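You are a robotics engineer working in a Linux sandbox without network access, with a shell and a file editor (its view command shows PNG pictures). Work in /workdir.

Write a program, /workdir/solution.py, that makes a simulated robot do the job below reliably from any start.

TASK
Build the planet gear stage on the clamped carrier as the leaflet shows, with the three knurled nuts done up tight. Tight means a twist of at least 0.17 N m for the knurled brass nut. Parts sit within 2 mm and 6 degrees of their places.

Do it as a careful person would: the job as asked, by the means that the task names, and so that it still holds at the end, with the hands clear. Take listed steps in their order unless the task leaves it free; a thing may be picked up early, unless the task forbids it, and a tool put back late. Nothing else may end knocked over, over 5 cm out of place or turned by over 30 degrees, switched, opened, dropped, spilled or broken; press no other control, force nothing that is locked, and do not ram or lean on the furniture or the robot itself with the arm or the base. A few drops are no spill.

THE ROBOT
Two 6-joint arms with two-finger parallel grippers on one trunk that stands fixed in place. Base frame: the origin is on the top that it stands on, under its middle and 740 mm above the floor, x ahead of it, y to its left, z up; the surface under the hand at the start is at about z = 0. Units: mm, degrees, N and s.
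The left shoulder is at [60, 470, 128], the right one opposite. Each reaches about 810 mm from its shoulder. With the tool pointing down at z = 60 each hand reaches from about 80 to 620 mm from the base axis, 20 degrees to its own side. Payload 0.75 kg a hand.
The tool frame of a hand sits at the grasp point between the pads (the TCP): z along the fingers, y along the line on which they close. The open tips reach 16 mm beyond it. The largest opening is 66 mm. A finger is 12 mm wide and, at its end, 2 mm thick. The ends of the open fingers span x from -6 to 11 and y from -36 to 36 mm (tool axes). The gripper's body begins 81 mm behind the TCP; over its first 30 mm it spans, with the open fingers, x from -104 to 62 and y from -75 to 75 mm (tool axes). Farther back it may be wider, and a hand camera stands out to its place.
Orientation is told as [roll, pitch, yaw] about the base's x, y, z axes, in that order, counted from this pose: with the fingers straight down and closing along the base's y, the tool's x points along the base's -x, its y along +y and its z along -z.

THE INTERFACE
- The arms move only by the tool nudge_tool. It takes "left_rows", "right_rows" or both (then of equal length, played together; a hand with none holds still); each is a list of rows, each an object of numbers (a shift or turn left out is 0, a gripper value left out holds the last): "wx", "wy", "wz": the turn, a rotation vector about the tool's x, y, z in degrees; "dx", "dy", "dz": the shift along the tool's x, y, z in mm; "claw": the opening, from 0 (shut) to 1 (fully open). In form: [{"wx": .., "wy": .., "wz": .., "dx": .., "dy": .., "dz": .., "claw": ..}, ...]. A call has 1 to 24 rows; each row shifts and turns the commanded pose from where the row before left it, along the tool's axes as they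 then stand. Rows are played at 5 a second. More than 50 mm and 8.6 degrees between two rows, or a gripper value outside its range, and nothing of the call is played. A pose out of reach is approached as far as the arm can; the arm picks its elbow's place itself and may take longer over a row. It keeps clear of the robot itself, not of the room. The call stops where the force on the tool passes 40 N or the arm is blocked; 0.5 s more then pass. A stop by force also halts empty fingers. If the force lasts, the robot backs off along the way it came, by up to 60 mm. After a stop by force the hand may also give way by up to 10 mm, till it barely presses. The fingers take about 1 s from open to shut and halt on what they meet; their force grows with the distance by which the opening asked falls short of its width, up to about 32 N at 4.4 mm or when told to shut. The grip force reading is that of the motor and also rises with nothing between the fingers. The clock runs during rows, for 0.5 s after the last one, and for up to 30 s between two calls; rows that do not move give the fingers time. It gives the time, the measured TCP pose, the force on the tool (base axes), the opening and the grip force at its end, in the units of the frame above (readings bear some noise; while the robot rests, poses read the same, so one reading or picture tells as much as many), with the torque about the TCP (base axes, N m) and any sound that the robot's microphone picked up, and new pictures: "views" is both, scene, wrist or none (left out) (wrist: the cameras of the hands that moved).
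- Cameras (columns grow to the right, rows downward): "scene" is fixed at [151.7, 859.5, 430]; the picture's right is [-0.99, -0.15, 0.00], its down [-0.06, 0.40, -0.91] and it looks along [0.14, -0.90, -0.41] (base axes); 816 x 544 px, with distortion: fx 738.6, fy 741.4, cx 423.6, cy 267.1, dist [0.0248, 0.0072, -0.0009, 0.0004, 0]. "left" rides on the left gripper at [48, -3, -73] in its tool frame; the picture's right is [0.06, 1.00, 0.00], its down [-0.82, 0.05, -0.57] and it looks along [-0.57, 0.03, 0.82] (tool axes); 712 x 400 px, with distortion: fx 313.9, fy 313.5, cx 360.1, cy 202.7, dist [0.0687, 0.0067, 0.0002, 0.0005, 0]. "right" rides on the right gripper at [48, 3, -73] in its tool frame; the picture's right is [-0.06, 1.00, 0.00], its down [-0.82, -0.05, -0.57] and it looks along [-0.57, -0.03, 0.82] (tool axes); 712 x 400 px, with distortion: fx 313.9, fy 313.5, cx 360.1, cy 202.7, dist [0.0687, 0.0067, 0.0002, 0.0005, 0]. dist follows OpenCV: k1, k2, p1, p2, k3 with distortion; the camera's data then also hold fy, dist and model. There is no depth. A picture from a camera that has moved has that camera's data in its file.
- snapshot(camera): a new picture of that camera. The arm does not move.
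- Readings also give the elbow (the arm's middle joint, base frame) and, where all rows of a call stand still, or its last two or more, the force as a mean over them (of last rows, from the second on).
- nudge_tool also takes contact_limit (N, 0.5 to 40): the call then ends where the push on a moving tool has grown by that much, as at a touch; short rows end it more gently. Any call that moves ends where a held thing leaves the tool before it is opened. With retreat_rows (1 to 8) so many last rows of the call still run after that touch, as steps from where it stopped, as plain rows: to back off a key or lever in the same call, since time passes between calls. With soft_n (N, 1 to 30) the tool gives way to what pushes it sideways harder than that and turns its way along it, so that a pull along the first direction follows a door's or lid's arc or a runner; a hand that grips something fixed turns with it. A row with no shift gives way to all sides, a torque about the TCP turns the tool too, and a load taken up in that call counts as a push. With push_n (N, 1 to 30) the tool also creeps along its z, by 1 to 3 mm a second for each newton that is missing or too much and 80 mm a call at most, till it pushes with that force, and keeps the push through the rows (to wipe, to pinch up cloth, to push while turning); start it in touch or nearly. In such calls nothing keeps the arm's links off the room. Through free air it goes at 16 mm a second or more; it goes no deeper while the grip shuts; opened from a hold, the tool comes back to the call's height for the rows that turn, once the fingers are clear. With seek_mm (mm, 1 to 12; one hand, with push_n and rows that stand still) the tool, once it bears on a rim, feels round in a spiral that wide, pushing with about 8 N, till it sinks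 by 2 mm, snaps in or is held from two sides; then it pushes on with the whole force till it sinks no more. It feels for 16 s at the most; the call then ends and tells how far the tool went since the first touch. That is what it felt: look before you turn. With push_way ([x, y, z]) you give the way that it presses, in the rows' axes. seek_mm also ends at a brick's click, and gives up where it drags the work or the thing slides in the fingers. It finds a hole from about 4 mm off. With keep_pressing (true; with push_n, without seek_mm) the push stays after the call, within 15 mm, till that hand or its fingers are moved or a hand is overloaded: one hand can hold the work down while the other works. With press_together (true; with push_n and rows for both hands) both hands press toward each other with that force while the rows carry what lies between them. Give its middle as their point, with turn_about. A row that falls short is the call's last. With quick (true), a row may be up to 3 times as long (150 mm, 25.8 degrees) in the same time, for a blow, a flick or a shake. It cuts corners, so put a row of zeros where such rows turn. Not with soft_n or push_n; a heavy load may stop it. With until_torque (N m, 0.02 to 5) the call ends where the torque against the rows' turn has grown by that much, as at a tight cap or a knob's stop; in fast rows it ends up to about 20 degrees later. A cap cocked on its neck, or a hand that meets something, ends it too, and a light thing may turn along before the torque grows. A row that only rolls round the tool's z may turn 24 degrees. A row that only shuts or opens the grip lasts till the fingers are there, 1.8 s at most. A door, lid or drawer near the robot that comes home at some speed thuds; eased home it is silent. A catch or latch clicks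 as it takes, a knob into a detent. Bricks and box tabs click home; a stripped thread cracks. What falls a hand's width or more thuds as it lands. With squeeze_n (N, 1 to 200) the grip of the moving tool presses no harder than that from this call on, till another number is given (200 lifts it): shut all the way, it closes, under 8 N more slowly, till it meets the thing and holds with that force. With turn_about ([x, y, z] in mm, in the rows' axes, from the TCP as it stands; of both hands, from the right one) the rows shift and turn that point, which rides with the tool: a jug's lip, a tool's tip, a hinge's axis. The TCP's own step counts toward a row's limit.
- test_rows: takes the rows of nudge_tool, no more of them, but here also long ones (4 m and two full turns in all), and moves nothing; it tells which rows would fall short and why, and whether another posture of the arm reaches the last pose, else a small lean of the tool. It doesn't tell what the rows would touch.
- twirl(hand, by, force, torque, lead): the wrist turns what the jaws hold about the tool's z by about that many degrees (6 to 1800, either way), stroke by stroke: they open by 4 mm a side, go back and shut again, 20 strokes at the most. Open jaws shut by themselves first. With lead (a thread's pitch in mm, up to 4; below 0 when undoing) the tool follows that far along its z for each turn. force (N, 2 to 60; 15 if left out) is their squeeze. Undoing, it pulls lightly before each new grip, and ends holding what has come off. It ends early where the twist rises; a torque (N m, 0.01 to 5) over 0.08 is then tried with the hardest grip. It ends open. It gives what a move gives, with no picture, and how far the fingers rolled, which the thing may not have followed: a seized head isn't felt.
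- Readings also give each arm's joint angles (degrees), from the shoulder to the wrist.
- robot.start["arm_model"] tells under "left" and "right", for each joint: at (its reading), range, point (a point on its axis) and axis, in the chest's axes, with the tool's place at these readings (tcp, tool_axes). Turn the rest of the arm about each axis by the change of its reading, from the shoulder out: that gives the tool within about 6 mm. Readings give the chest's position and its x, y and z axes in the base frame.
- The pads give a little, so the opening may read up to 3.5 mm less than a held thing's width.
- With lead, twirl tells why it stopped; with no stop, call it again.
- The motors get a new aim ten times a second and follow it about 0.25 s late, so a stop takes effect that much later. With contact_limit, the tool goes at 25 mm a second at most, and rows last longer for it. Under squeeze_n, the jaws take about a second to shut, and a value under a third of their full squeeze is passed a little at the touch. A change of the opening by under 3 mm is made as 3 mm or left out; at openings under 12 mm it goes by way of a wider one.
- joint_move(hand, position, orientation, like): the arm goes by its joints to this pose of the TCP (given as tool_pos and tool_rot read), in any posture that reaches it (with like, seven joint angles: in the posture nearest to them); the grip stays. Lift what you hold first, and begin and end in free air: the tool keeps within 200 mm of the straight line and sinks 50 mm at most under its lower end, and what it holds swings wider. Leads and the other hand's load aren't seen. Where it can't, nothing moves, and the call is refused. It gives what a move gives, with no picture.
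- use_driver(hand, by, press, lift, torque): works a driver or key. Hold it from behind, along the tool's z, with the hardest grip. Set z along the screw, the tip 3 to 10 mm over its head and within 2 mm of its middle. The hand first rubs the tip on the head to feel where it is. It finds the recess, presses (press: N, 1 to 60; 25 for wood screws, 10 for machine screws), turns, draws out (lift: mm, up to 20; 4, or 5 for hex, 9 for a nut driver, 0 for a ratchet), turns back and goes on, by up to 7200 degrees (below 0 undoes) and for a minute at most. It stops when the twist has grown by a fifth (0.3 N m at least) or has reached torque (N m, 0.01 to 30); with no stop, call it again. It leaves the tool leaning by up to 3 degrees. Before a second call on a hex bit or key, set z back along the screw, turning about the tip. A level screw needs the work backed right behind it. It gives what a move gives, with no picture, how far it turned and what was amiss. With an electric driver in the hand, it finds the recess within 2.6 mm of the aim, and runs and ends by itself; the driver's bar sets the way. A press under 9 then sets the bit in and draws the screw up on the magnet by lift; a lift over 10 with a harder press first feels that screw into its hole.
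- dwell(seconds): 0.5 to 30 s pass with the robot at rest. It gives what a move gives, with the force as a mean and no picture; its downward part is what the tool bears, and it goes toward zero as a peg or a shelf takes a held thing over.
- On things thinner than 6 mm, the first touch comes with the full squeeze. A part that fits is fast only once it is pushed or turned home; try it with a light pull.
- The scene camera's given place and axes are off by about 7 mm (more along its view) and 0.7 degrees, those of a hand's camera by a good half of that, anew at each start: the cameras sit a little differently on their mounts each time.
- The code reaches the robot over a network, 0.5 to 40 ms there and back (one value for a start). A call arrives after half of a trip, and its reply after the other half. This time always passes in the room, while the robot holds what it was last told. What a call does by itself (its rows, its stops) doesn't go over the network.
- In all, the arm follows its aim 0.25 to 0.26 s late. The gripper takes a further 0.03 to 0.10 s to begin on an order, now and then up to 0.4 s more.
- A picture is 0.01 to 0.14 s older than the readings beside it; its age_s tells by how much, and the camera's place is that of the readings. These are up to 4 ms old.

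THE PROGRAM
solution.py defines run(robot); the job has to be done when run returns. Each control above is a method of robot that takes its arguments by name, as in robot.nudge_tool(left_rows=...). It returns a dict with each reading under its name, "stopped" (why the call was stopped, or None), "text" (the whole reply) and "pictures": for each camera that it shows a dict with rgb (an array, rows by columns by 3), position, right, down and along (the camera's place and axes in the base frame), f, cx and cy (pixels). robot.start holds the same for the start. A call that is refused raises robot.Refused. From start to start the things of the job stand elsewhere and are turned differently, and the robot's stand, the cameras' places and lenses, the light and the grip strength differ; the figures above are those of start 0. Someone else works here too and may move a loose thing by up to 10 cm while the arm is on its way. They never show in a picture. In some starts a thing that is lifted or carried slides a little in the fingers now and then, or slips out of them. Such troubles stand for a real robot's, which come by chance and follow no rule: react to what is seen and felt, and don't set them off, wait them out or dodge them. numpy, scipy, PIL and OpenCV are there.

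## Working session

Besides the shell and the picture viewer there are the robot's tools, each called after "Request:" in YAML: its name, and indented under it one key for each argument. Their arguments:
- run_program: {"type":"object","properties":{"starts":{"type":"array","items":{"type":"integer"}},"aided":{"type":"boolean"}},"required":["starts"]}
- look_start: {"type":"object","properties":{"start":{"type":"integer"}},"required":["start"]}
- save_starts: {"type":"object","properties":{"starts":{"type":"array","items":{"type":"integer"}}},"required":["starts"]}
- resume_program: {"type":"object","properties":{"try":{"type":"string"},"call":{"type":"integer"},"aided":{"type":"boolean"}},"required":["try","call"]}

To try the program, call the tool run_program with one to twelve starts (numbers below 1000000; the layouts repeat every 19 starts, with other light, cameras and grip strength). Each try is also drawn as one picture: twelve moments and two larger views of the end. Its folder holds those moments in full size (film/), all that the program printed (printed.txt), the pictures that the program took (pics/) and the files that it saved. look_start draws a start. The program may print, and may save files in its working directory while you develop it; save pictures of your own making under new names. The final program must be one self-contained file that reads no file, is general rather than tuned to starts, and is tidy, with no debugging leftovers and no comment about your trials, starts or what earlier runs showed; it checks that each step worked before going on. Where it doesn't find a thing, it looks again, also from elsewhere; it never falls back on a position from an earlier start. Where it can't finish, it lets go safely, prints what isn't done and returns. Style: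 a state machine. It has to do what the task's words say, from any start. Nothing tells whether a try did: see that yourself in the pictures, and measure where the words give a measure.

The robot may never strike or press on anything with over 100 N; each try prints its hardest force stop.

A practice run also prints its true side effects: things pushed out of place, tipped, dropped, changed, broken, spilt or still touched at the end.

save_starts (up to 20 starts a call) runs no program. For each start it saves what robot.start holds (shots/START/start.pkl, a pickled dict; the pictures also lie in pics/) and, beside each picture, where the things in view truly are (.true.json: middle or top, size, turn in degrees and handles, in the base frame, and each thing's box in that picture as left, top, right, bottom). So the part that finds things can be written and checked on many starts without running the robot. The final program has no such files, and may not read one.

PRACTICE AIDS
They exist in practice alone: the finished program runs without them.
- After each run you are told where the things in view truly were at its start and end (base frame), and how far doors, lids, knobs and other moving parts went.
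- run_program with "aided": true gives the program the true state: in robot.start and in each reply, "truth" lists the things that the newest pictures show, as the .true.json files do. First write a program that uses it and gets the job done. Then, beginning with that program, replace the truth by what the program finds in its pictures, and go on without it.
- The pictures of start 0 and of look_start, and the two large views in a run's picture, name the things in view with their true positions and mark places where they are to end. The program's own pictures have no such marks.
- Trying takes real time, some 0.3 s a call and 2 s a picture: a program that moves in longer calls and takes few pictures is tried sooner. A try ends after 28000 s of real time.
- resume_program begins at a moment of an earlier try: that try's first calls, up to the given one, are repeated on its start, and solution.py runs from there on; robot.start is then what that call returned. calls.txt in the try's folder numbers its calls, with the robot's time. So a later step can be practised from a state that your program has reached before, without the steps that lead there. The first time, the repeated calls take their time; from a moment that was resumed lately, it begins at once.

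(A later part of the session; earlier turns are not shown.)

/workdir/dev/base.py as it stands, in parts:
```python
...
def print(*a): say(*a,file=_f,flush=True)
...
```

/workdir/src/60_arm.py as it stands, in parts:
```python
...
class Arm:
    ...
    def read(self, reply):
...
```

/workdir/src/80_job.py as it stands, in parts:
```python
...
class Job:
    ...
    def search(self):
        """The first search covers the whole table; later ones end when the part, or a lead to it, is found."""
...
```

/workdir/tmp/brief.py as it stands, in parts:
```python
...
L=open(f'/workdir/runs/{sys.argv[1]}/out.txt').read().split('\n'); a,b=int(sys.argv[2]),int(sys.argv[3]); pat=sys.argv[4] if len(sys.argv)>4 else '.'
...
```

```bash
cd /workdir; cat tmp/brief.py; cat tmp/sum.py; cat > tmp/fd.py <<'E'
import glob,re,sys,numpy as np
rows=[]
for d in sorted(glob.glob('runs/0[12]*')):
    if int(d[5:8])<int(sys.argv[1]): continue
    try: L=open(d+'/out.txt').read().split('\n')
    except: continue
    kind=None
    for i,l in enumerate(L):
        m=re.search(r'PLAN (\w+) (\w+)',l)
        if m: kind=m.group(1); hand=m.group(2)
        if 'STATE INSERT' in l:
            ds=[]
            for l2 in L[i+1:]:
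                if 'STATE' in l2: break
                m=re.search(r'dip (\w*) ?\[(.*?)\] h (\S+) off (\S+) tilt (\S+) F \[(.*?)\]',l2)
                if m: ds.append((m.group(1),np.array(m.group(2).split(),float),float(m.group(3)),float(m.group(4)),np.array(m.group(6).split(),float)))
            if ds: rows.append((d[5:],l.split()[0],kind,hand,ds))
z=np.array([r[4][0][1][2] for r in rows]); print(len(z),np.percentile(z,[0,2,5,10,25,50,75,90,95,100]))
o=np.array([r[4][0][3] for r in rows]); print(np.percentile(o,[50,75,90,95,100]))
o=np.array([r[4][1][3] for r in rows if len(r[4])>1]); print(np.percentile(o,[50,75,90,95,100]))
for r in rows:
    if r[4][0][1][2]<-3 or len(r[4])>3: print(r[:4],' | '.join('%s h%.1f o%.1f F%.0f'%(d[0],d[2],d[3],d[4][2]) for d in r[4]))
E
python tmp/fd.py 15
```

```text
import sys,re
# compact view of an e5 trace: brief.py run from to
L=open(f'/workdir/runs/{sys.argv[1]}/out.txt').read().split('\n'); a,b=int(sys.argv[2]),int(sys.argv[3]); pat=sys.argv[4] if len(sys.argv)>4 else '.'
n=0
for l in L:
    m=re.match(r'(\d+) \d+s (.*)',l)
    if m: n=int(m[1]); l=m[1]+' '+m[2]
    if a<=n<=b and re.search(pat,l): print(re.sub(r'\[ ','[',re.sub(r' +',' ',l)).replace('np.int64','').replace('.0,',',').replace('.0]',']')[:230])
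import sys,re,glob
for d in sorted(glob.glob(f'/workdir/runs/{sys.argv[1]}*')):
    L=open(d+'/out.txt').read().split('\n'); print('==',d[14:]); nut=[]; dips=0; kind=''; D=[]
    for l in L:
        m=re.match(r'(\d+) \d+s (.*)',l)
        if not m:
            if l.strip(): print(l[:150])
            continue
        n,t=m[1],re.sub(' +',' ',m[2].strip())
        if t.startswith('PLAN'): kind=t.split()[1]
        if t.startswith('STATE'):
            st=t.split()[1]
            if st=='INSERT': dips=0
            if st in('LOWER','START_NUT'): D.append(f'{kind[:2]}{dips}')
            if st=='PRESS': D.append('P')
            if st=='CHECK' and nut: print('  nut',n,' '.join(nut)); nut=[]
        if t.startswith('dip'): dips+=1
        if t.startswith('judge'):
            v=[int(x) for x in re.search(r'\[(.*?)\]',t)[1].split()]; nut.append('%d/%s'%(max(v),t.split(']')[1].split()[0]))
        if re.match('SETBACK|STOP|NOPLAN|EXAM|Trace',t) and 'set down so' not in t: print(' ',n,kind,t[:140])
        if 'set down so' in t: D.append('H')
    print(' ',' '.join(D))
163 [-8.2   -6.204 -5.29  -4.5   -3.55  -1.7   -0.1    0.9    1.67   4.6  ]
[1.4 2.  2.7 2.8 3.6]
[0.8  1.1  1.98 2.5  5.5 ]
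('015_start103', '37', 'plate', 'right') r h0.1 o2.7 F10 |  h-1.1 o1.2 F4 | c h-12.5 o0.7 F-0
('015_start103', '55', 'nut', 'right') r h-0.7 o1.1 F4 |  h-6.0 o0.6 F7
('015_start103', '333', 'nut', 'right') r h-0.0 o0.8 F2 |  h-5.0 o0.6 F3
('018_start114', '71', 'bush', 'left') r h0.2 o2.2 F6 |  h-0.1 o1.2 F14 | c h-10.6 o0.7 F4
('018_start114', '111', 'ring', 'right') r h-1.8 o1.9 F0 |  h-9.9 o2.0 F-1
('018_start117', '262', 'nut', 'right') r h0.8 o2.0 F3 |  h-5.7 o0.5 F3
('018_start121', '123', 'ring', 'right') r h-1.0 o2.7 F-0 |  h-11.2 o1.8 F-1
('018_start121', '145', 'sun', 'right') r h-3.7 o2.8 F4 |  h-10.6 o0.3 F2
('018_start123', '44', 'pin', 'right') r h-0.4 o2.2 F4 |  h-3.0 o0.5 F5
('018_start123', '117', 'ring', 'right') r h0.3 o1.5 F-0 |  h-14.6 o1.8 F0
('021_start134', '127', 'bush', 'left') r h-0.4 o1.2 F4 |  h-6.9 o1.2 F3
('021_start134', '174', 'planet', 'left') r h0.7 o2.2 F3 |  h-0.9 o2.1 F7 | r h-4.6 o0.6 F3
('021_start134', '189', 'ring', 'right') r h-0.2 o2.5 F2 |  h-8.4 o3.6 F1 | r h-7.1 o0.9 F2
('021_start135', '207', 'ring', 'right') r h0.7 o1.1 F-0 |  h-6.4 o1.9 F1
('021_start135', '220', 'sun', 'right') r h5.0 o1.3 F4 |  h0.8 o1.6 F10 | r h0.6 o2.2 F16 | r h1.0 o2.1 F17 | r h-5.5 o0.8 F6
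('021_start136', '118', 'bush', 'left') r h2.0 o0.9 F3 |  h-2.1 o0.8 F4 | c h-2.3 o2.1 F4 | r h-3.4 o1.1 F2
('021_start141', '37', 'pin', 'left') r h-0.0 o1.7 F4 |  h-5.6 o0.4 F4
('021_start141', '109', 'bush', 'left') r h0.4 o2.8 F5 |  h-5.3 o1.0 F4
('021_start141', '138', 'planet', 'left') r h-0.2 o1.0 F3 |  h-13.5 o1.1 F1
('021_start141', '152', 'planet', 'left') r h-0.5 o1.1 F3 |  h-10.6 o0.8 F3
('021_start141', '182', 'ring', 'right') r h-1.2 o2.8 F1 |  h-4.2 o0.8 F3
('021_start141', '197', 'sun', 'right') r h-1.8 o2.4 F8 |  h-1.9 o2.5 F10 | r h-3.2 o0.3 F6
('021_start141', '246', 'plate', 'right') r h0.1 o3.3 F14 |  h-8.8 o1.0 F4
('021_start141', '281', 'nut', 'right') r h0.4 o1.1 F4 |  h-6.2 o0.9 F8
('021_start141', '407', 'nut', 'right') r h-4.2 o0.1 F2 |  h-6.6 o0.8 F9
('021_start141', '538', 'nut', 'right') r h-1.3 o0.4 F4 |  h-6.5 o0.7 F8
('022_start133', '68', 'pin', 'left') r h-0.4 o1.5 F13 |  h-1.2 o4.3 F11 | r h-1.2 o1.5 F11 | c h-1.6 o1.7 F11 | r h-2.0 o2.4 F11 | r h-2.8 o1.8 F10
('022_start137', '36', 'pin', 'left') r h-0.2 o2.7 F3 |  h-7.6 o0.5 F3
('022_start137', '79', 'bush', 'left') r h-0.5 o2.1 F4 |  h-5.9 o1.2 F4
('022_start137', '170', 'ring', 'right') r h-0.6 o2.0 F1 |  h-13.0 o1.6 F-1
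('022_start137', '200', 'plate', 'right') r h-1.5 o2.0 F4 |  h-7.4 o1.0 F2
('022_start137', '226', 'nut', 'right') r h0.0 o2.1 F4 |  h-5.6 o0.6 F9
('022_start137', '371', 'nut', 'right') r h0.5 o2.3 F5 |  h-0.8 o2.2 F7 | r h-4.9 o0.7 F4
('022_start137', '516', 'nut', 'right') r h-1.9 o1.3 F3 |  h-5.7 o1.0 F11
('022_start138', '77', 'bush', 'right') r h-0.5 o1.8 F3 |  h-16.6 o1.6 F0
('022_start138', '168', 'ring', 'right') r h-1.2 o1.8 F-5 |  h-4.4 o0.6 F2
('022_start138', '195', 'plate', 'right') r h0.3 o2.7 F1 |  h-5.8 o0.7 F3
('022_start138', '209', 'bearing', 'right') r h-1.1 o1.9 F4 |  h-6.9 o0.6 F3
('022_start138', '223', 'nut', 'right') r h0.5 o0.9 F2 |  h-5.8 o0.0 F1
('022_start138', '484', 'nut', 'right') r h-0.2 o3.6 F8 |  h-0.3 o2.7 F10 | r h-0.6 o2.1 F12 | r h-6.4 o0.9 F6
('022_start139', '37', 'pin', 'left') r h-0.4 o3.6 F7 |  h-7.2 o0.2 F4
('022_start139', '56', 'pin', 'right') r h-1.1 o1.5 F10 |  h-4.1 o5.5 F12 | r h-3.5 o0.2 F13
('022_start140', '193', 'ring', 'right') r h-3.0 o2.0 F4 |  h-5.4 o1.7 F9
('022_start140', '206', 'sun', 'right') r h0.6 o0.8 F10 |  h-0.2 o2.6 F9 | r h0.3 o2.1 F5 | r h-2.6 o0.5 F4
('022_start140', '225', 'plate', 'right') r h0.9 o1.5 F3 |  h-5.7 o0.8 F3
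('022_start140', '238', 'bearing', 'right') r h-1.7 o2.7 F11 |  h-5.3 o3.6 F11 | r h-7.6 o1.0 F16
('022_start142', '165', 'planet', 'left') r h-0.4 o2.2 F3 |  h-7.5 o0.9 F4
('022_start142', '180', 'ring', 'right') r h0.7 o1.2 F1 |  h-10.8 o2.1 F-2
('022_start142', '192', 'sun', 'right') r h0.1 o2.1 F5 |  h-6.1 o0.9 F4
('022_start142', '205', 'plate', 'right') r h0.4 o1.2 F3 |  h-5.4 o0.6 F3
```

```bash
cd /workdir; for s in 133 137 138 139 140 142; do echo == $s; ls -l --time-style=full-iso runs/022_start$s/{solution.py,out.txt,calls.txt,printed.txt} | awk '{print $5,$7,$9}'; head -c 300 runs/022_start$s/printed.txt; tail -3 runs/022_start$s/out.txt | cut -c1-200; tail -2 runs/022_start$s/calls.txt | cut -c1-200; ls -l --time-style=full-iso runs/022_start$s/ck_* | awk '{print $7}' | sort | sed -n '1p;$p'; done; cat dev/rec.py; free -m; df -h /workdir
```

```text
== 133
6002 00:00:00.000000000 runs/022_start133/calls.txt
25395 19:52:28.200769227 runs/022_start133/out.txt
179 19:52:28.211152031 runs/022_start133/printed.txt
122468 19:38:44.292133349 runs/022_start133/solution.py
Not done: pin, bush, bush, bush, planet, planet, planet, ring, sun, plate, bearing, nut, nut, nut. Stopped at the pin, as the right hand cannot reach [-205. -150.  118.].
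823 913
265 908s STATE INSPECT 2
265 908s SETBACK 24 the right hand cannot reach [-205. -150.  118.] at [ 142.8 -214.6  243.3]
267 913s END 14 the right hand cannot reach [-205. -150.  118.]
266 910.0 s nudge_tool
267 913.0 s nudge_tool
19:40:47.039183520
19:52:24.301093658
== 137
14851 00:00:00.000000000 runs/022_start137/calls.txt
45194 20:07:52.019110544 runs/022_start137/out.txt
59 20:07:52.067110542 runs/022_start137/printed.txt
122468 19:38:49.384377992 runs/022_start137/solution.py
The stage is built and the three nuts are tight.
1742 1381
640 1372s   placed 0.68 n116 [-0.7  0.1  0.4  0.1  0.3  0. ] TRUE [350. -50.] [52.0, 74.0] t0 y153.0
640 1372s STATE CHOOSE 16
643 1381s END 0 None
642 1377.4 s nudge_tool
643 1381.0 s nudge_tool
19:40:52.635183269
20:07:44.211110894
== 138
14347 00:00:00.000000000 runs/022_start138/calls.txt
44996 20:04:11.779120435 runs/022_start138/out.txt
59 20:04:11.831120432 runs/022_start138/printed.txt
122468 19:39:03.059268996 runs/022_start138/solution.py
The stage is built and the three nuts are tight.
1507 1340
619 1331s   placed 0.69 n106 [-0.1  0.4  0.4  0.8  0.4  0. ] TRUE [299.   0.] [52.0, 74.0] t0 y-48.0
619 1331s STATE CHOOSE 16
622 1340s END 0 None
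621 1336.2 s nudge_tool
622 1339.9 s nudge_tool
19:41:14.368655071
20:04:04.731120751
== 139
2829 00:00:00.000000000 runs/022_start139/calls.txt
10459 19:45:26.685719381 runs/022_start139/out.txt
0 19:38:48.246253532 runs/022_start139/printed.txt
122468 19:38:47.898120166 runs/022_start139/solution.py
124 412s STATE INSPECT 1
126 417s   leads [(0.36, [412.0, 279.0], 0.0), (0.18, [611.0, 623.0], 0.0), (0.28, [765.0, 623.0], 0.0), (0.16, [621.0, 551.0], 0.0), (0.95, [708.0, 637.0], 0.0), (0.21, [698.0, 488.0], 0.0)]
126 417s   truly [([319.0, 4.0, 29.0], 90, -65.0)]
128 420.0 s nudge_tool
129 421.4 s nudge_tool
19:40:59.767182948
19:45:21.967171173
== 140
9650 00:00:00.000000000 runs/022_start140/calls.txt
36281 19:58:44.394971755 runs/022_start140/out.txt
0 19:38:45.295290069 runs/022_start140/printed.txt
122468 19:38:44.961397629 runs/022_start140/solution.py
418 1161s STATE INSPECT 12
420 1168s   leads [(0.95, [755.0, 729.0], 0.0)]
420 1168s   truly [([334.0, 74.0, 68.0], 22, 101.0)]
422 1170.7 s nudge_tool
423 1172.2 s nudge_tool
19:41:00.484897093
19:58:40.053243482
== 142
15259 00:00:00.000000000 runs/022_start142/calls.txt
45508 20:23:13.615069156 runs/022_start142/out.txt
59 20:23:13.659069154 runs/022_start142/printed.txt
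122468 19:39:06.339181055 runs/022_start142/solution.py
The stage is built and the three nuts are tight.
2646 1400
657 1392s   placed 0.60 n117 [-0.3  0.4  0.3  0.1  0.1  0. ] TRUE [349. -50.] [52.0, 74.0] t0 y-60.0
657 1392s STATE CHOOSE 16
660 1400s END 0 None
659 1396.4 s nudge_tool
660 1400.1 s nudge_tool
19:41:10.287182476
20:23:05.831069506
import pickle, time, os, sys
np.set_printoptions(precision=1,suppress=True,linewidth=200)
_f=open('out.txt','w') if '/runs/' in os.getcwd() else sys.stdout
class Rec:
    now=None
    def __init__(s,robot,n=0):
        s.r=robot; s.n=n; s.Refused=robot.Refused; s.start=robot.start; s.log=[('start',{},s.strip(robot.start))]; s.t=0; s.t0=time.time(); s.last=dict(robot.start); Rec.now=s
    def strip(s,o): return {**o,'pictures':{a:{x:y for x,y in b.items() if x!='rgb'} for a,b in o.get('pictures',{}).items()}}
    def __getattr__(s,n):
        if n.startswith('__'): raise AttributeError(n)
        def f(**k):
            o=getattr(s.r,n)(**k); s.n+=1; s.log.append((n,k,s.strip(o))); s.t=o.get('t',s.t); s.last.update(o); return o
        return f
    def __reduce__(s): return (_rec,())
    def save(s): pickle.dump(s.log,open('log.pkl','wb'))
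def _rec(): return Rec.now
def trace(*a):
    r=Rec.now; _f.write('%d %.0fs '%(r.n,r.t)+' '.join('%.2f'%x if isinstance(x,float) else str(x) for x in a)+'\n'); _f.flush()
def shot(name,view,items):
    im=(255*(np.clip(view.rgb[...,::-1],0,255)/255)**.75).astype(np.uint8); im=cv2.resize(im,None,fx=2,fy=2,interpolation=cv2.INTER_CUBIC)
    for it in items:
        p,t,w=view.edges(*it)
        if len(p)==0: continue
        off,tr,_=view.match(it[1],p,t,w,2)
        for (u,v),t in zip(view.project(apply(it[1],p))*2+.5,tr/w): cv2.circle(im,(int(u*16),int(v*16)),12,(0,255,0) if t>.4 else (0,0,255),-1,cv2.LINE_AA,4)
    os.makedirs('ov',exist_ok=True); cv2.imwrite('ov/%04d_%s.jpg'%(Rec.now.n,name),im)
NAMES={'planet pin':'pin','flanged bronze bush':'bush','planet gear':'planet','toothed ring gear':'ring','sun gear shaft':'sun','carrier top plate':'plate','sun shaft bearing':'bearing','knurled brass nut':'nut'}
def truth(name,near,within=40):
    T=[t for t in Rec.now.last.get('truth',[]) if NAMES.get(t['name'])==name and norm(np.subtract(t['centre'][:2],near[:2]))<within]
    if not T: return None
    t=min(T,key=lambda t:norm(np.subtract(t['centre'][:2],near[:2]))); return (t['centre'],t['foot_top_z'],t['tilt'],t['yaw'])
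class _P(pickle.Pickler):
    def persistent_id(s,o):
        if isinstance(o,type) and globals().get(o.__name__) is o and o.__module__==_P.__module__: return ('c',o.__name__)
        if isinstance(o,Kind): return ('k',o.name)
        if isinstance(o,Rec): return ('r','')
        if isinstance(o,State): return ('s',o.name)
class _U(pickle.Unpickler):
    def persistent_load(s,p): return globals()[p[1]] if p[0]=='c' else Rec.now if p[0]=='r' else State[p[1]] if p[0]=='s' else next(k for k in KINDS if k.name==p[1])
import io
def _make(c,d):
    o=object.__new__(c); o.__dict__.update(d); return o
class _P(_P):
    def persistent_id(s,o):
        if o is _make: return ('c','_make')
        return super().persistent_id(o)
    def reducer_override(s,o):
        if not isinstance(o,type) and type(o).__module__==_P.__module__ and hasattr(o,'__dict__') and not callable(o): return (_make,(type(o),{}),{k:v for k,v in o.__dict__.items() if k not in('picture','last_view')})
        return NotImplemented
def dump(o,name):
    with open(name,'wb') as f: _P(f).dump(o)
def undump(name): return _U(open(name,'rb')).load()
               total        used        free      shared  buff/cache   available
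Mem:            3984         360        2953          13         907        3623
Swap:              0           0           0
Filesystem      Size  Used Avail Use% Mounted on
/dev/vda        252G   12G   70G  15% /
```

```bash
cd /workdir; dmesg 2>/dev/null | tail -20; cat /sys/fs/cgroup/memory.events 2>/dev/null; cat src/45_spotting.py
```

```text
# ---------------------------------------------------------------- spotting loose parts

@dataclass(eq=False)
class Part:
    """A loose part; heading is where its top end points if it lies, else its turn."""

    kind: Kind
    tilt: float
    place: np.ndarray
    heading: float = 0.0
    score: float = 0.0
    level: float = 0.0      # how high over the table it rests
    sure: bool = False      # it is known to be a thing of its own, however near to others

    @property
    def frame(self):
        return upright(*self.place, self.level, self.heading) @ self.kind.rest(self.tilt)

    @property
    def middle(self):
        return self.frame @ pose(None, [0, 0, self.kind.height / 2])

    @property
    def shape(self):
        """Its edges about its middle."""
        return (self.kind.outline if self.tilt else self.kind.shape).moved(0, 0, -self.kind.height / 2)

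    @property
    def lying(self):
        return self.tilt % 180 != 0

    @property
    def period(self):
        """The change of heading after which it is the same again; 0 if any will do."""
        return (180 if self.kind.reversible else 360) if self.lying else self.kind.period

    def span(self, hold):
        """How wide the fingers must open to pass it."""
        return np.ptp(apply(inverse(hold), self.kind.hoops)[..., 1]) if self.tilt else self.kind.width

    def opening(self, hold):
        return min(self.span(hold) + (16 if self.tilt else 24), FULL_OPENING)

    def face(self, frame):
        """Takes its heading from a pose in which it was seen."""
        if self.period:
            self.heading += wrap(bearing_of(frame[:2, 2 * self.lying]) - self.heading, self.period)

    def resembles(self, other):
        return (self.kind, self.tilt) == (other.kind, other.tilt) and near(self, other)

    def pieces(self, view):
        return view.project(apply(self.frame, self.kind.hoops))

    def shown(self, view):
        """How much of it, and of a margin round it, lies in the clear part of the view."""
        pixels = self.pieces(view).reshape(-1, 2)
        return view.shows(pixels + 4 * unit(pixels - pixels.mean(0))).mean()


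def patches(view, mask):
    """The middle and the area of each patch of a mask."""
    mask = cv2.morphologyEx((mask & view.free).astype(np.uint8), cv2.MORPH_CLOSE, np.ones((3, 3)))
    for contour in cv2.findContours(mask, cv2.RETR_CCOMP, cv2.CHAIN_APPROX_NONE)[0]:
        if cv2.contourArea(contour, oriented=True) < -8:
            moments = cv2.moments(contour)
            yield np.array([moments['m10'], moments['m01']]) / moments['m00'], moments['m00']


def guesses(view):
    """Standing parts that could make the patches of the view, roughly placed."""
    for mask in (view.marked, view.warm):
        for pixel, area in patches(view, mask):
            distance = norm(view.on_level(pixel, 10)[0] - view.eye)
            area *= (distance / view.focal[0]) ** 2
            for kind in KINDS if distance < 600 else ():
                if 0.4 * kind.width ** 2 < area < 12 * kind.radius * max(kind.radius, kind.height / 1.5):
                    top_face = mask is view.warm and kind.colour is STEEL
                    yield Part(kind, 0, view.on_level(pixel, kind.height if top_face else kind.height / 2)[0, :2])


def matched(view, part, leeway):
    """The part, shifted to where its outline and the pixels of its colour overlap best; that share is its score."""
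    pieces, scale = part.pieces(view), view.focal[0] / norm(part.middle[:3, 3] - view.eye)
    rim, span = int(2 + 4 * scale), int(1 + leeway * scale)
    corner = pieces.min((0, 1)).astype(int) - rim
    size = pieces.max((0, 1)).astype(int) + rim + 1 - corner
    body = filled(pieces - corner, size[::-1])
    free, alike = (cv2.warpAffine(layer, np.c_[np.eye(2), span - corner], size + 2 * span)
                   for layer in (view.free.astype(np.uint8), view.metals[int(part.kind.grey)]))
    alike = alike * free
    both, inside, outside = (cv2.matchTemplate(layer.astype(np.float32), mask.astype(np.float32), cv2.TM_CCORR)
                             for layer, mask in ((alike, body), (free, body), (alike, grown(body, rim) & ~body)))
    share = both / (0.8 * inside + 0.2 * body.sum() + 2 * outside + 1)
    shift = np.array(np.unravel_index(share.argmax(), share.shape))[::-1] - span
    place = view.on_level(view.project(part.middle[:3, 3]) + shift, part.middle[2, 3])[0, :2]
    return replace(part, place=place, score=float(share.max()))


def aligned(view, part, leeway):
    """The part with the heading and the place that suit the view best."""
    turns = range(0, part.period if part.lying else 1, 15)
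    return max((matched(view, replace(part, heading=heading), leeway) for heading in turns), key=SCORE)


def agreement(view, part):
    """How well the colours bear out a part: it fills its outline, and the table shows round it."""
    pieces, scale = part.pieces(view), view.focal[0] / norm(part.frame[:3, 3] - view.eye)
    inner, outer = 1 + 2.5 * scale, 3 + 7 * scale
    corner = np.maximum(pieces.min((0, 1)) - outer, 0).astype(int)
    window = tuple(slice(first, max(int(last), 0)) for first, last in zip(corner, pieces.max((0, 1)) + outer))[::-1]
    free, tint, marked = view.free[window], view.tint[window], view.marked[window]
    if not free.any():
        return 0.0
    body = filled(pieces - corner, free.shape)
    ends = view.project(apply(part.frame, [hoop(part.kind.bore, z) for z in (0, part.kind.height)])) - corner
    body &= ~(filled(ends[:1], free.shape) & filled(ends[1:], free.shape))
    apart = cv2.distanceTransform((~body).astype(np.uint8), cv2.DIST_L2, 3)
    inside, halo = body & free, (apart > inner) & (apart < outer) & free
    if inside.sum() < 12 or halo.sum() < 12:
        return 0.0
    warmest = tint[inside][np.argsort(-tint[inside][:, 0])[:inside.sum() // 8]]
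    off_colour = norm((np.median(warmest, axis=0) - part.kind.colour) / (0.5, 0.5, 1.2))
    full = (marked | (tint[..., 2] < -0.15))[inside].mean()
    return full * (1 - marked[halo].mean()) ** 1.5 * np.exp(-off_colour ** 2)


def settle(view, part, leeway):
    """Shifts and turns the part on the table to where it fits the picture; scores it, and gives the fit's own score.

    The shiny sides of a lying part mirror the table, so it goes by its colour; a standing one goes by its edges.
    """
    if part.lying:
        for step in (12, 6, 3):
            fit = max((matched(view, replace(part, heading=part.heading + turn), leeway) for turn in (0, -step, step)), key=SCORE)
            part.place, part.heading = fit.place, fit.heading
        part.score = fit.score * agreement(view, part)
        return fit.score
    starts = [view.search(part.shape, part.middle @ upright(0, 0, 0, turn), 1.5 * leeway)
              for turn in np.arange(0, part.period or 1, 10)]
    fit = max((view.fit(part.shape, start, [leeway, leeway, 2, 1, 1, 3], reaches=(3, 2, 2)) for start in starts), key=SCORE)
    part.place = view.on_level(view.project(fit.pose[:3, 3]), part.middle[2, 3])[0, :2]
    part.face(fit.pose)
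    part.score = np.sqrt(fit.score) * agreement(view, part)
    return fit.score


def examine(views, lead):
    """How a stray part rests, by a view from above and one from the side."""
    options = []
    for tilt in lead.kind.tilts:
        option = aligned(views[0], replace(lead, tilt=tilt), 25)
        settle(views[0], option, 10)
        option = triangulated(views, option)
        fit = np.prod([settle(view, replace(option), 4) for view in views]) ** (0.5 if option.lying else 0.3)
        propped = option.tilt not in lead.kind.tilts or option.level != lead.level
        options.append(replace(option, score=fit * (0.88 if propped else 1)))
    return max(options, key=SCORE)


def triangulated(views, part):
    """The part with the height, and if it lies the tilt and the heading, that suit all views."""
    def fitted(tilt, turn, leeway=4):
        return [matched(view, replace(sight, tilt=sight.tilt + tilt, heading=sight.heading + turn), leeway)
                for view, sight in zip(views, sights)]

    sights = [replace(part) for _ in views]
    if part.lying:
        sights = fitted(0, 0, 20)
        for step in (14, 14, 7, 7, 3):
            steps = [(0, 0), (step, 0), (-step, 0), (0, step / 2), (0, -step / 2)]
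            sights = max((fitted(*change) for change in steps), key=lambda fits: sum(map(SCORE, fits)))
    else:
        settle(views[1], sights[1], 12)
    rays = [unit(sight.middle[:3, 3] - view.eye) for view, sight in zip(views, sights)]
    across = [np.eye(3) - np.outer(ray, ray) for ray in rays]
    middle = np.linalg.solve(sum(across) + 1e-4 * np.eye(3), sum(matrix @ view.eye for matrix, view in zip(across, views)))
    seen = sights[0]
    level, tilt = seen.level + middle[2] - seen.middle[2, 3], min(part.kind.tilts, key=lambda tilt: abs(tilt - seen.tilt))
    if abs(level - part.level) < 6 and abs(tilt - seen.tilt) < 15:
        return replace(seen, place=middle[:2], tilt=tilt)
    return replace(seen, place=middle[:2], level=max(level, 0.0))


def near(a, b):
    return norm(a.place - b.place) < 0.8 * (a.kind.radius + b.kind.radius) + 8


def overlap(a, b):
    """Whether two parts are taken for sightings of one thing."""
    return a.resembles(b) if a.sure and b.sure else near(a, b)


def spot_parts(view):
    """The loose parts that the view shows standing."""
    tried, found = [], []
    for score, part in sorted(((agreement(view, part), part) for part in guesses(view)), key=lambda g: -g[0]):
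        rivals = [other for other in tried if overlap(part, other)]
        if score > 0.15 and sum(map(part.resembles, rivals)) < 2 and all(other.score < score + 0.2 for other in rivals):
            settle(view, part, 5)
            tried.append(part)
    for part in sorted(tried, key=lambda part: -part.score):
        if part.score > 0.3 and not any(overlap(part, other) for other in found):
            found.append(part)
    return [part for part in found if part.shown(view) > (0.7 if part.kind.radius > 30 else 0.95)]
```

```bash
cd /workdir; cat src/65_table.py src/70_plan.py
```

```text
# ---------------------------------------------------------------- the table

class Table:
    """What is known of the table: its loose parts, and how high other things rise on it."""

    CELL, CORNER, SIZE = 8.0, np.array([-200.0, -720.0]), (125, 181)
    LEVELS = (240, 190, 150, 115, 85, 60, 40, 25, 12, 0)
    DOUBT = 0.25        # what a view takes from a part's score; a view that shows the part adds its own

    def __init__(self, calibration):
        self.calibration = calibration
        self.parts = []
        self.built = CARRIER        # with what has been fitted to it
        self.fitted = []
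        self.stray = None           # the kind of which a part has fallen, or has been moved
        self.leads, self.blanks = [], []        # where it may be, and where it has been looked for in vain
        self.cells = self.CORNER + self.CELL * np.moveaxis(np.indices(self.SIZE), 0, -1)
        self.heights = np.full(self.SIZE, 300.0)

    def take_in(self, view):
        """Adds what a view shows; gives the parts in it."""
        carrier = self.calibration.carrier
        base = [(x * BASE[0], y * BASE[1], z) for x in (-1, 1) for y in (-1, 1) for z in (0, 12)]
        known = grown(filled([view.project(apply(carrier, base + hoop(40, STAGE_TOP)))], view.free.shape), 6)
        view.marked = view.marked & ~known | view.warm
        found = [part for part in spot_parts(view) if not self.on_carrier(part.place)]
        for lead in self.traces(view) if self.stray else ():
            self.add_lead(lead)
        self.carve(view, known | filled([piece for part in found for piece in part.pieces(view)], known.shape))
        for part in self.parts:
            if not (part.tilt or part.level) and part.shown(view) > 0.95 and norm(part.frame[:3, 3] - view.eye) < 520:
                part.score -= self.DOUBT
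        for part in found:
            same = next(filter(part.resembles, self.parts), None)
            if same:
                same.place, same.score = (same.place + part.place) / 2, same.score + part.score
                same.face(part.frame)
                part.sure = same.sure
            elif part.kind is self.stray and len(part.kind.tilts) > 1:
                self.add_lead(replace(part, sure=True))
            else:
                self.parts.append(replace(part, score=part.score - self.DOUBT))
        self.parts = [part for part in self.parts if part.score > 0]
        return found

    def fit(self, slot, turn):
        """Takes note of a part that sits in its slot."""
        self.built = self.built + slot.kind.shape.moved(*slot.place, slot.seat, turn)
        place = slot.frame(self.calibration.carrier, 0)[:2, 3]
        self.fitted.append(Part(slot.kind, 0, place, level=slot.seat, sure=True))

    def on_carrier(self, place):
        return (abs(apply(inverse(self.calibration.carrier), [*place, 0])[:2]) < BASE - 4).all()

    def lose(self, kind):
        """Begins the hunt for a stray part of a kind; with None, ends it."""
        self.stray, self.leads, self.blanks = kind, [], []
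        for part in [part for kind in KINDS for part in self.credible(kind)] if kind else ():
            part.sure = part.sure or part.score > 0.5

    def add_lead(self, lead):
        same = next((other for other in self.leads if norm(other.place - lead.place) < 30), None)
        if same:
            same.score, same.sure = same.score + lead.score, same.sure or lead.sure
        elif all(norm(place - lead.place) > 25 for place in self.blanks):
            self.leads.append(lead)

    def next_lead(self, last=None):
        """Takes the weightiest lead off the list; after a closer look at one, the weightiest near it, if there is any."""
        leads = [lead for lead in self.leads if not last or norm(lead.place - last.place) < 50]
        lead = max(leads, key=SCORE, default=last)
        self.leads = [other for other in self.leads if other is not lead]
        return replace(lead, sure=lead.sure or bool(last and last.sure))

    def blank_known(self, view, kind, but=None):
        """Takes from the view's free pixels those of known things that have the colour of a kind of part."""
        parts = [part for part in self.parts + self.fitted if part.sure and (kind.grey or not part.kind.grey)]
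        pieces = [piece for part in parts if not (but and but.resembles(part)) for piece in part.pieces(view)]
        for x, y, _, radius, z0, z1 in CARRIER.tubes if kind.grey else ():
            pieces.append(view.project(apply(self.calibration.carrier, np.add(hoop(radius, z0) + hoop(radius, z1), (x, y, 0)))))
        return view.without(grown(filled(pieces, view.free.shape), 4))

    def traces(self, view):
        """Where the view shows the stray part's colour in a place that was seen bare before; scored by their size."""
        kind, view = self.stray, self.blank_known(view, self.stray)
        mask = (view.metals[int(kind.grey)] > 0.7) & (view.tint[..., 2] > -1.3) & view.free
        pixels = np.argwhere(mask)[:, ::-1]
        for level in self.LEVELS if len(pixels) else ():
            if level < view.eye[2] - 40:
                mask[tuple(pixels[self.under(self.heights, view.on_level(pixels, level + 3)) > level + 12].T[::-1])] = False
        for pixel, area in patches(view, cv2.morphologyEx(mask.astype(np.uint8), cv2.MORPH_OPEN, np.ones((2, 2))) > 0):
            ray = np.array([view.on_level(pixel, level + 8)[0] for level in range(60, -1, -4)])
            point = ray[np.argmax(self.support(ray) > ray[:, 2] - 10)]
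            distance = norm(point - view.eye)
            size = area * (distance / view.focal[0]) ** 2 / kind.area
            if distance < 520 and 0.15 < size < 3:
                yield Part(kind, 0, point[:2], score=min(size, 1 / size), level=self.support(point))

    def support(self, points):
        """The height of the carrier's broad surfaces, or of the table, under these points."""
        local = apply(inverse(self.calibration.carrier), points)
        levels = BASE_TOP * (abs(local[..., :2]) < BASE).all(-1)
        for x, y, inner, outer, _, top in self.built.tubes[self.built.tubes[:, 3] > 11]:
            apart = np.hypot(local[..., 0] - x, local[..., 1] - y)
            levels = np.maximum(levels, top * (apart < outer) * (apart >= inner))
        return levels

    def carve(self, view, known):
        """Lowers the heights wherever the view shows the bare table, or known things, through them."""
        doubtful = view.marked | (view.cast[..., 0] > 0.08) & (view.cast[..., 2] < 0) | (view.cast[..., 2] < -0.55)
        blocked = grown(doubtful & ~grown(known, 8) | ~view.free, 4)
        for level in self.LEVELS:
            pixels = view.project(np.insert(self.cells, 2, level + 3, axis=-1).reshape(-1, 3))
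            clear = view.shows(pixels)
            clear[clear] = ~blocked[tuple(np.round(pixels[clear]).astype(int).T[::-1])]
            self.heights[clear.reshape(self.SIZE) & (self.heights > level)] = level

    def forget(self, part):
        self.parts = [other for other in self.parts if not overlap(other, part)]

    def credible(self, kind):
        """The parts of a kind that the views bear out, the surest first."""
        parts = [part for part in self.parts if part.kind is kind and part.score > 0.12
                 and not any(overlap(part, other) and other.score > part.score for other in self.parts)]
        return sorted(parts, key=lambda part: -part.score)

    def relief(self, without=None):
        """How high things rise over each cell, with the carrier and the loose parts."""
        heights = self.heights.copy()
        local = (self.cells - self.calibration.carrier[:2, 3]) @ self.calibration.carrier[:2, :2]
        stamps = [((abs(local) < BASE + 4).all(-1), BASE_TOP)]
        stamps += [(np.linalg.norm(local - (x, y), axis=-1) < radius + 5, top) for x, y, _, radius, _, top in self.built.tubes]
        for part in self.parts:
            if not (without and overlap(part, without)):
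                points = apply(part.frame, part.kind.hoops).reshape(-1, 3)
                reach = np.linalg.norm(points[:, :2] - part.place, axis=1).max() + 5
                stamps.append((np.linalg.norm(self.cells - part.place, axis=-1) < reach, points[:, 2].max()))
        for cells, height in stamps:
            heights[cells] = np.maximum(heights[cells], height)
        return heights

    def gap(self, points, without):
        """How near each point comes to the carrier, to a part that is sure to stand there, or to another thing's core."""
        local = apply(inverse(self.calibration.carrier), points + self.calibration.table * UP)
        base = (np.concatenate([abs(local[..., :2]), local[..., 2:]], -1) - (*BASE, BASE_TOP)).max(-1)
        parts = Shape(tubes=[(*part.place, part.kind.bore, *cylinder) for part in self.parts
                             for cylinder in part.kind.profile if part.sure and not overlap(part, without)])
        core = self.under(cv2.erode(self.heights, np.ones((3, 3))), points) > np.maximum(points[..., 2], 0)
        return np.min([base, self.built.gap(local), parts.gap(points), np.where(core, 1.0, np.inf)], 0)

    def under(self, relief, points):
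        index = np.clip(np.round((points[..., :2] - self.CORNER) / self.CELL).astype(int), 0, np.array(self.SIZE) - 1)
        return relief[index[..., 0], index[..., 1]]

    def widened(self, relief, by):
        size = 2 * round(by / self.CELL) + 1
        return cv2.dilate(relief, cv2.getStructuringElement(cv2.MORPH_ELLIPSE, (size, size)))

    def crowding(self, relief, points):
        """How badly each set of points runs into things or comes near them."""
        cost = 0.0
        for heights, weight in ((relief, 3.0), (self.widened(relief, 16), 0.7)):
            depth = np.clip((self.under(heights, points) - points[..., 2]) / 8, 0, 1)
            cost = cost + weight * (depth.max(-1) + 8 * depth.mean(-1))
        return cost


def outlook(arm, azimuth, radius, roll):
    """A pose from which the hand's camera looks over the table; azimuth counts towards the other arm."""
    azimuth *= -np.sign(arm.chain.shoulder[1])
    turn = rot([0, 0, azimuth + roll]) @ TOOL_DOWN @ rot([0, 12, 0])
    return pose(turn, np.r_[arm.chain.shoulder[:2] + polar(radius, azimuth), 440] + HAND_LENGTH * turn[:, 2])


class Survey:
    """Keeps track of where a thing may lie unseen, and picks the views that show most of that."""

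    def __init__(self, arms):
        self.spots = np.array([(x, y, 10.0) for x in range(-60, 701, 20) for y in range(-600, 601, 20)])
        apart = np.min([np.linalg.norm(self.spots[:, :2] - arm.chain.shoulder[:2], axis=1) for arm in arms], 0)
        self.area = (apart > 120) & (apart < 700) & (np.linalg.norm(self.spots, axis=1) > 90)
        self.doubt = np.zeros(len(self.spots))
        self.outlooks = [entry for arm in arms for entry in self.outlooks_of(arm)]

    def outlooks_of(self, arm):
        view = arm.view()
        room = cv2.distanceTransform(np.pad(view.free, 1).astype(np.uint8), cv2.DIST_L2, 3)
        for tool in [outlook(arm, azimuth, radius, roll) for azimuth in (-15, 10, 35, 55, 72)
                     for radius in (130, 220, 310, 400, 480) for roll in (-70, 0, 70)]:
            if arm.margins(tool).min() > 2:
                view.camera = tool @ arm.mount
                u, v = np.clip(np.round(view.project(self.spots)) + 1, 0, np.array(room.shape[::-1]) - 1).astype(int).T
                distance = np.linalg.norm(self.spots - view.eye, axis=1)
                margin = room[v, u] * distance / view.focal[0]
                yield arm, tool, 0.9 * np.clip(margin / 40, 0, 1) * np.clip((620 - distance) / 170, 0, 1)

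    def suspect(self, everywhere, near=None, spread=70.0):
        self.doubt = everywhere * self.area
        if near is not None:
            self.doubt = self.doubt + 30 * np.exp(-(np.linalg.norm(self.spots[:, :2] - near[:2], axis=1) / spread) ** 2 / 2)

    @property
    def done(self):
        return self.doubt[self.area].mean() < 0.05

    def next_view(self, active):
        """The arm and the pose that show most for the time that it takes to get there."""
        def worth(entry):
            arm, tool, shows = entry
            step = step_between(arm.tool, tool)
            return shows @ self.doubt / (3 + max(norm(step[:3]) / 150, norm(step[3:]) / 35) + 10 * (arm is not active))

        arm, tool, shows = max(self.outlooks, key=worth)
        self.doubt = self.doubt * (1 - shows)
        return arm, tool


def locate_carrier(view):
    """The carrier's rough pose, from its blue base plate, or None."""
    tint = view.tint
    blue = (tint[..., 1] > 0.2) & (tint[..., 1] - tint[..., 0] > 0.38) & (tint[..., 2] > -1.5) & view.free
    blue = cv2.morphologyEx(blue.astype(np.uint8), cv2.MORPH_OPEN, np.ones((3, 3)))
    count, labels, stats, _ = cv2.connectedComponentsWithStats(grown(blue, 12).astype(np.uint8))
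    for label in 1 + np.argsort(-stats[1:, cv2.CC_STAT_AREA])[:3]:
        pixels = np.argwhere((labels == label) & (blue > 0))[::4, ::-1]
        if len(pixels) < 50:
            break
        middle, size, angle = cv2.minAreaRect(view.on_level(pixels, 10)[:, :2].astype(np.float32))
        yaw = wrap(angle + 90 * (size[0] > size[1]), 180)
        fit = max((view.find(CARRIER, upright(*middle, 0, turn), np.diag(np.square([12.0, 12, 8, 3, 3, 4])))
                   for turn in (0, yaw, yaw + 180)), key=SCORE)
        if fit.score > 0.35:
            return fit.pose
    return None


# ---------------------------------------------------------------- choosing how to hold and move a part

CLEAR = 100.0           # height at which a hand and its load travel
RING_WALL = 46.6
ASKEW = 8.5             # by how much the line on which the fingers close may leave the level in a nut's stroke
HOVER = pose(None, [0, 0, -110])    # from where the hand makes sure of a part, counted from where it takes it
GAZE = unit(np.array([-0.45, 0, 1]))    # a line of sight of the hand's camera that passes between the fingers
LOW_FINGER = finger_points(0)[:, 2] > TIP - 20
LEANS = np.arange(-60, 45, 4)       # about the line on which the fingers close; below 0 the camera's side is low


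def grasp(kind, tilt, twist, lean, aside=0.0):
    """The tool's pose in the frame of a part that rests with this tilt, as it takes it.

    A lying part is taken by its sides near its top end or, with the tool twisted by a right angle, by its ends.
    """
    rest = kind.rest(tilt)
    if tilt % 180:
        point = apply(rest, [0, aside, kind.height / 2 if twist % 180 else kind.height - kind.hold / 2])
        point[2] = max(point[2] - 7, 1.0)
    elif tilt:
        point = UP * max(kind.height - max(kind.profile)[1] - kind.hold, 4)
    else:
        point = np.array([0, RING_WALL * (kind is RING), kind.height - kind.hold])
    turn = rot([0, 0, twist]) @ TOOL_DOWN @ rot([0, lean, 0])
    lowest = 0.0 if kind is NUT and not lean else 3 - 4.5 * np.clip(lean / 30, -1, 1)
    return inverse(rest) @ pose(turn, point - turn @ [lowest, 0, TIP])


def grasps(kind, tilt):
    twists = range(0, 120, 20) if kind.period else (0, 180) if tilt or kind is RING else (0,)
    holds = [grasp(kind, tilt, twist, lean) for twist in twists for lean in LEANS]
    if tilt % 180:
        holds += [grasp(kind, tilt, twist, lean, aside) for twist in (-90, 90) for lean in (-24, -12, 0, 12, 24) for aside in (-3.5, 3.5)]
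    return np.array(holds)


def headings(period, first=0.0):
    return first + np.arange(0, 360, period or 10)


def poses(part, turns):
    return np.array([replace(part, heading=heading).frame for heading in turns])


def roll_allowed(lean):
    """How far a leaning tool may roll each way before its pads sit too askew on an upright nut."""
    return np.degrees(np.arcsin(np.sin(np.radians(ASKEW)) / np.sin(np.radians(lean)))) if lean > ASKEW else 360.0


@dataclass
class Move:
    """A way to take a part and to bring it to its slot, or else to another resting place."""

    cost: float
    arm: Arm = None
    part: Part = None
    hold: np.ndarray = None     # the tool's pose in the part's frame
    turn: float = 0.0           # the part's turn on the carrier
    rest: Part = None
    span: float = 0.0           # of a stroke, for a nut


class Planner:
    """Weighs the ways in which the arms can hold things; a cost of 1 is a slight drawback."""

    EASE = np.array([6.0, 10, 25, 60, 20, 110])         # each joint is at ease this far from its limits
    WEIGHTS = np.array([1.0, 1, 2, 1, 1, 0.8])
    DETOUR = 3.0                                        # the cost of setting a part down and taking it anew

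    def __init__(self, arms, table):
        self.arms, self.table = arms, table
        self.shunned = []       # the arms and poses with which something has failed

    def strain(self, arm, tools, lift):
        """How awkward each pose is for an arm that must come down to it from lift above; infinite if impossible."""
        margins = np.minimum(arm.margins(tools), arm.margins(shifted(tools, lift * UP)))
        cost = np.clip(1 - margins / self.EASE, 0, 1) @ self.WEIGHTS
        high = np.delete(arm.margins(shifted(tools, CLEAR * UP)), 2, axis=-1)
        for other, tool in self.shunned:
            alike = np.clip(np.einsum('...ij,ij', tools[..., :3, :3], tool[:3, :3]) - 2, 0, 1) ** 5
            cost = cost + 3 * alike * (other is arm) * (np.linalg.norm(tools[..., :3, 3] - tool[:3, 3], axis=-1) < 60)
        return np.where(np.minimum(margins.min(-1), high.min(-1) + 1) > 1.5, cost, np.inf)

    def body_cost(self, tools, relief):
        points = apply_all(shifted(tools, -10 * UP), BODY)
        return np.where(points[..., 2].min(-1) > -7, self.table.crowding(relief, points), np.inf)

    def at_table(self, arm, part, turns, holds, relief):
        """The cost of holding a resting part, for each hold and each heading."""
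        tools = poses(part, turns) @ holds[:, None]
        cost = self.strain(arm, tools, 40) + np.where(lean_of(tools) < 61, lean_of(tools) / 25, np.inf)
        cost[np.delete(arm.margins(tools @ HOVER), 2, axis=-1).min(-1) < 1] = np.inf
        able = np.isfinite(cost)
        fingers = np.array([finger_points(part.opening(hold)) for hold in holds])[np.nonzero(able)[0]]
        fingers = apply_all(shifted(tools[able], 2 * UP), fingers)
        clash = np.clip(3 - self.table.gap(fingers[:, LOW_FINGER], part).min(-1), 0, 5)
        cost[able] += self.body_cost(tools[able], relief) + self.table.crowding(relief, fingers) + 5 * clash
        return cost

    def at_carrier(self, arm, slot, holds, height, relief):
        """The cost of holding a part at a height in its slot, for each hold and each heading."""
        local = np.array([slot.frame(np.eye(4), height, turn) for turn in headings(slot.kind.period)]) @ holds[:, None]
        tools = self.table.calibration.carrier @ local
        lean = lean_of(tools)
        cost = self.strain(arm, tools, slot.clear - height) + np.where(lean < 41, lean / 8 + ((lean - 14).clip(0) / 7) ** 2, np.inf)
        able = np.isfinite(cost)
        if able.any():
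            room = self.table.built.gap(apply_all(local[able], finger_points(slot.kind.width + 6))).min(-1)
            short = min(room.max(), 6) - room
            cost[able] += self.body_cost(tools[able], relief) + short.clip(0) / 2 + 2 * np.minimum(short, 1.5 - room).clip(0)
        return cost

    def fetch(self, slot, parts, active):
        """The best move that brings one of the parts to the slot, or nearer to that."""
        holds, relief = grasps(slot.kind, 0), self.table.relief()
        placing = {arm: self.at_carrier(arm, slot, holds, slot.loose, relief) for arm in self.arms}
        best, picks = Move(np.inf), []
        for part in parts:
            holds, turns, relief = grasps(part.kind, part.tilt), headings(part.period, part.heading), self.table.relief(part)
            for arm in self.arms:
                picking = self.at_table(arm, part, turns, holds, relief) + 0.3 * (arm is not active)
                ways = [Move(costs.min(), arm, replace(part, heading=turns[costs.argmin()]), hold)
                        for costs, hold in zip(picking, holds)]
                picks.append([way for way in ways if np.isfinite(way.cost)])
                for way, costs in zip(ways, placing[arm] if not part.tilt else ()):
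                    if way.cost + costs.min() < best.cost:
                        best = replace(way, cost=way.cost + costs.min(), turn=headings(part.period)[costs.argmin()])
        onward = {arm: cost.min() + self.DETOUR for arm, cost in placing.items()}
        for ways in picks:
            if ways and min(onward.values()) + min(way.cost for way in ways) < best.cost:
                best = min(best, self.shift(ways, onward), key=lambda move: move.cost)
        return best

    def shift(self, ways, onward):
        """The best move to a free spot of the table for a part that one arm holds in one of these ways.

        onward is what it then costs each arm to bring the part from there to its slot.
        """
        arm, part, kind = ways[0].arm, ways[0].part, ways[0].part.kind
        holds, relief = np.array([way.hold for way in ways]), self.table.relief(part)
        spots = self.table.cells[::4, ::4][self.table.widened(relief, kind.radius + 40)[::4, ::4] < 5]
        over = np.array([pose(TOOL_DOWN, [*spot, 30]) for spot in spots]).reshape(-1, 4, 4)
        ease = {other: self.strain(other, over, 60) for other in self.arms}
        later = np.min([onward[other] + ease[other] for other in self.arms], 0) + np.linalg.norm(spots - part.place, axis=1) / 400
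        lying = [tilt for tilt in kind.tilts if tilt % 180]
        askew = 0.4 * np.degrees(np.arctan2(kind.profile[0][0], kind.height / 2))
        best, tried = Move(np.inf), []
        for index in np.argsort(later + ease[arm]):
            if len(tried) == 8:
                break
            if any(norm(spots[index] - spot) < 60 for spot in tried):
                continue
            tried.append(spots[index])
            for tilt in lying if part.tilt == 180 else (0, askew, *lying) if part.tilt else (0,):
                rest, turns = Part(kind, tilt, spots[index]), headings(0)
                cost = self.at_table(arm, rest, turns, holds, relief) + later[index] + 0.5 * (tilt == askew)
                cost += np.array([way.cost for way in ways])[:, None]
                if tilt in lying:
                    cost += 4 * self.DETOUR + self.at_table(arm, rest, turns, grasp(kind, tilt, 180, -44)[None], relief)
                way, turn = np.unravel_index(cost.argmin(), cost.shape)
                if cost.min() < best.cost:
                    best = replace(ways[way], cost=cost.min(), rest=replace(rest, heading=turns[turn]))
        return best

    def strokes(self, slot, active):
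        """The best way to turn a nut on its stud by rolling the wrist; its hold is that at a stroke's start."""
        best, turns = Move(np.inf), headings(0)
        holds = np.array([pose(TOOL_DOWN @ rot([0, lean, 0]), UP * (NUT.height - NUT.hold / 2))
                          @ pose(None, [-1, 0, NUT.hold / 2 - TIP]) for lean in LEANS])
        places = np.array([slot.frame(self.table.calibration.carrier, slot.seat, turn) for turn in turns])
        for arm in self.arms:
            for hold, lean, costs in zip(holds, abs(LEANS), self.at_carrier(arm, slot, holds, slot.seat, self.table.relief())):
                angles = arm.chain.solve(places @ hold) - arm.error
                back, on = (np.clip(arm.chain.room_to_roll(angles, way) - 4, 1, roll_allowed(lean)) for way in (-1, 1))
                costs = costs + 300 / (back + on) + 0.5 * (arm is not active)
                at = costs.argmin()
                if costs[at] < best.cost:
                    best = Move(costs[at], arm, None, hold @ upright(0, 0, 0, -back[at]), turns[at], span=back[at] + on[at])
        return best

    def overlook(self, place, ways, arms):
        """The arm and the pose from which a camera looks at a place from near, about along one of these ways."""
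        turns = np.array([rot([0, 0, heading]) @ TOOL_DOWN @ rot([0, lean, 0])
                          for heading in range(0, 360, 15) for lean in range(-40, 31, 10)])
        amiss, options = np.degrees(np.arccos((turns @ GAZE @ unit(np.array(ways)).T).max(-1))), []
        for rank, arm in enumerate(arms):
            tools = np.array([pose(turn, place - turn @ (arm.mount[:3, 3] + 200 * GAZE)) for turn in turns])
            costs = self.strain(arm, tools, 0) / 2 + self.body_cost(tools, self.table.relief()) + amiss / 10
            options.append((costs.min() + 0.7 * rank, arm, tools[costs.argmin()]))
        return min(options, key=lambda option: option[0])[1:]

    def inward(self, arm, target, points):
        """How far the arm should draw in on its way to a pose, for the sake of these points of the hand."""
        def cost(inward):
            tools = np.array(arm.path(arm.angles, arm.joints_for(target), inward, np.linspace(0, 1, 16)))
            past = np.clip(-arm.chain.margins(arm.chain.solve(tools)).min(), 0, 10)
            return self.table.crowding(relief, apply_all(tools, points)).sum() + 3 * past + inward / 100

        relief = self.table.relief()
        return min((0, 70, 150), key=cost)
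```

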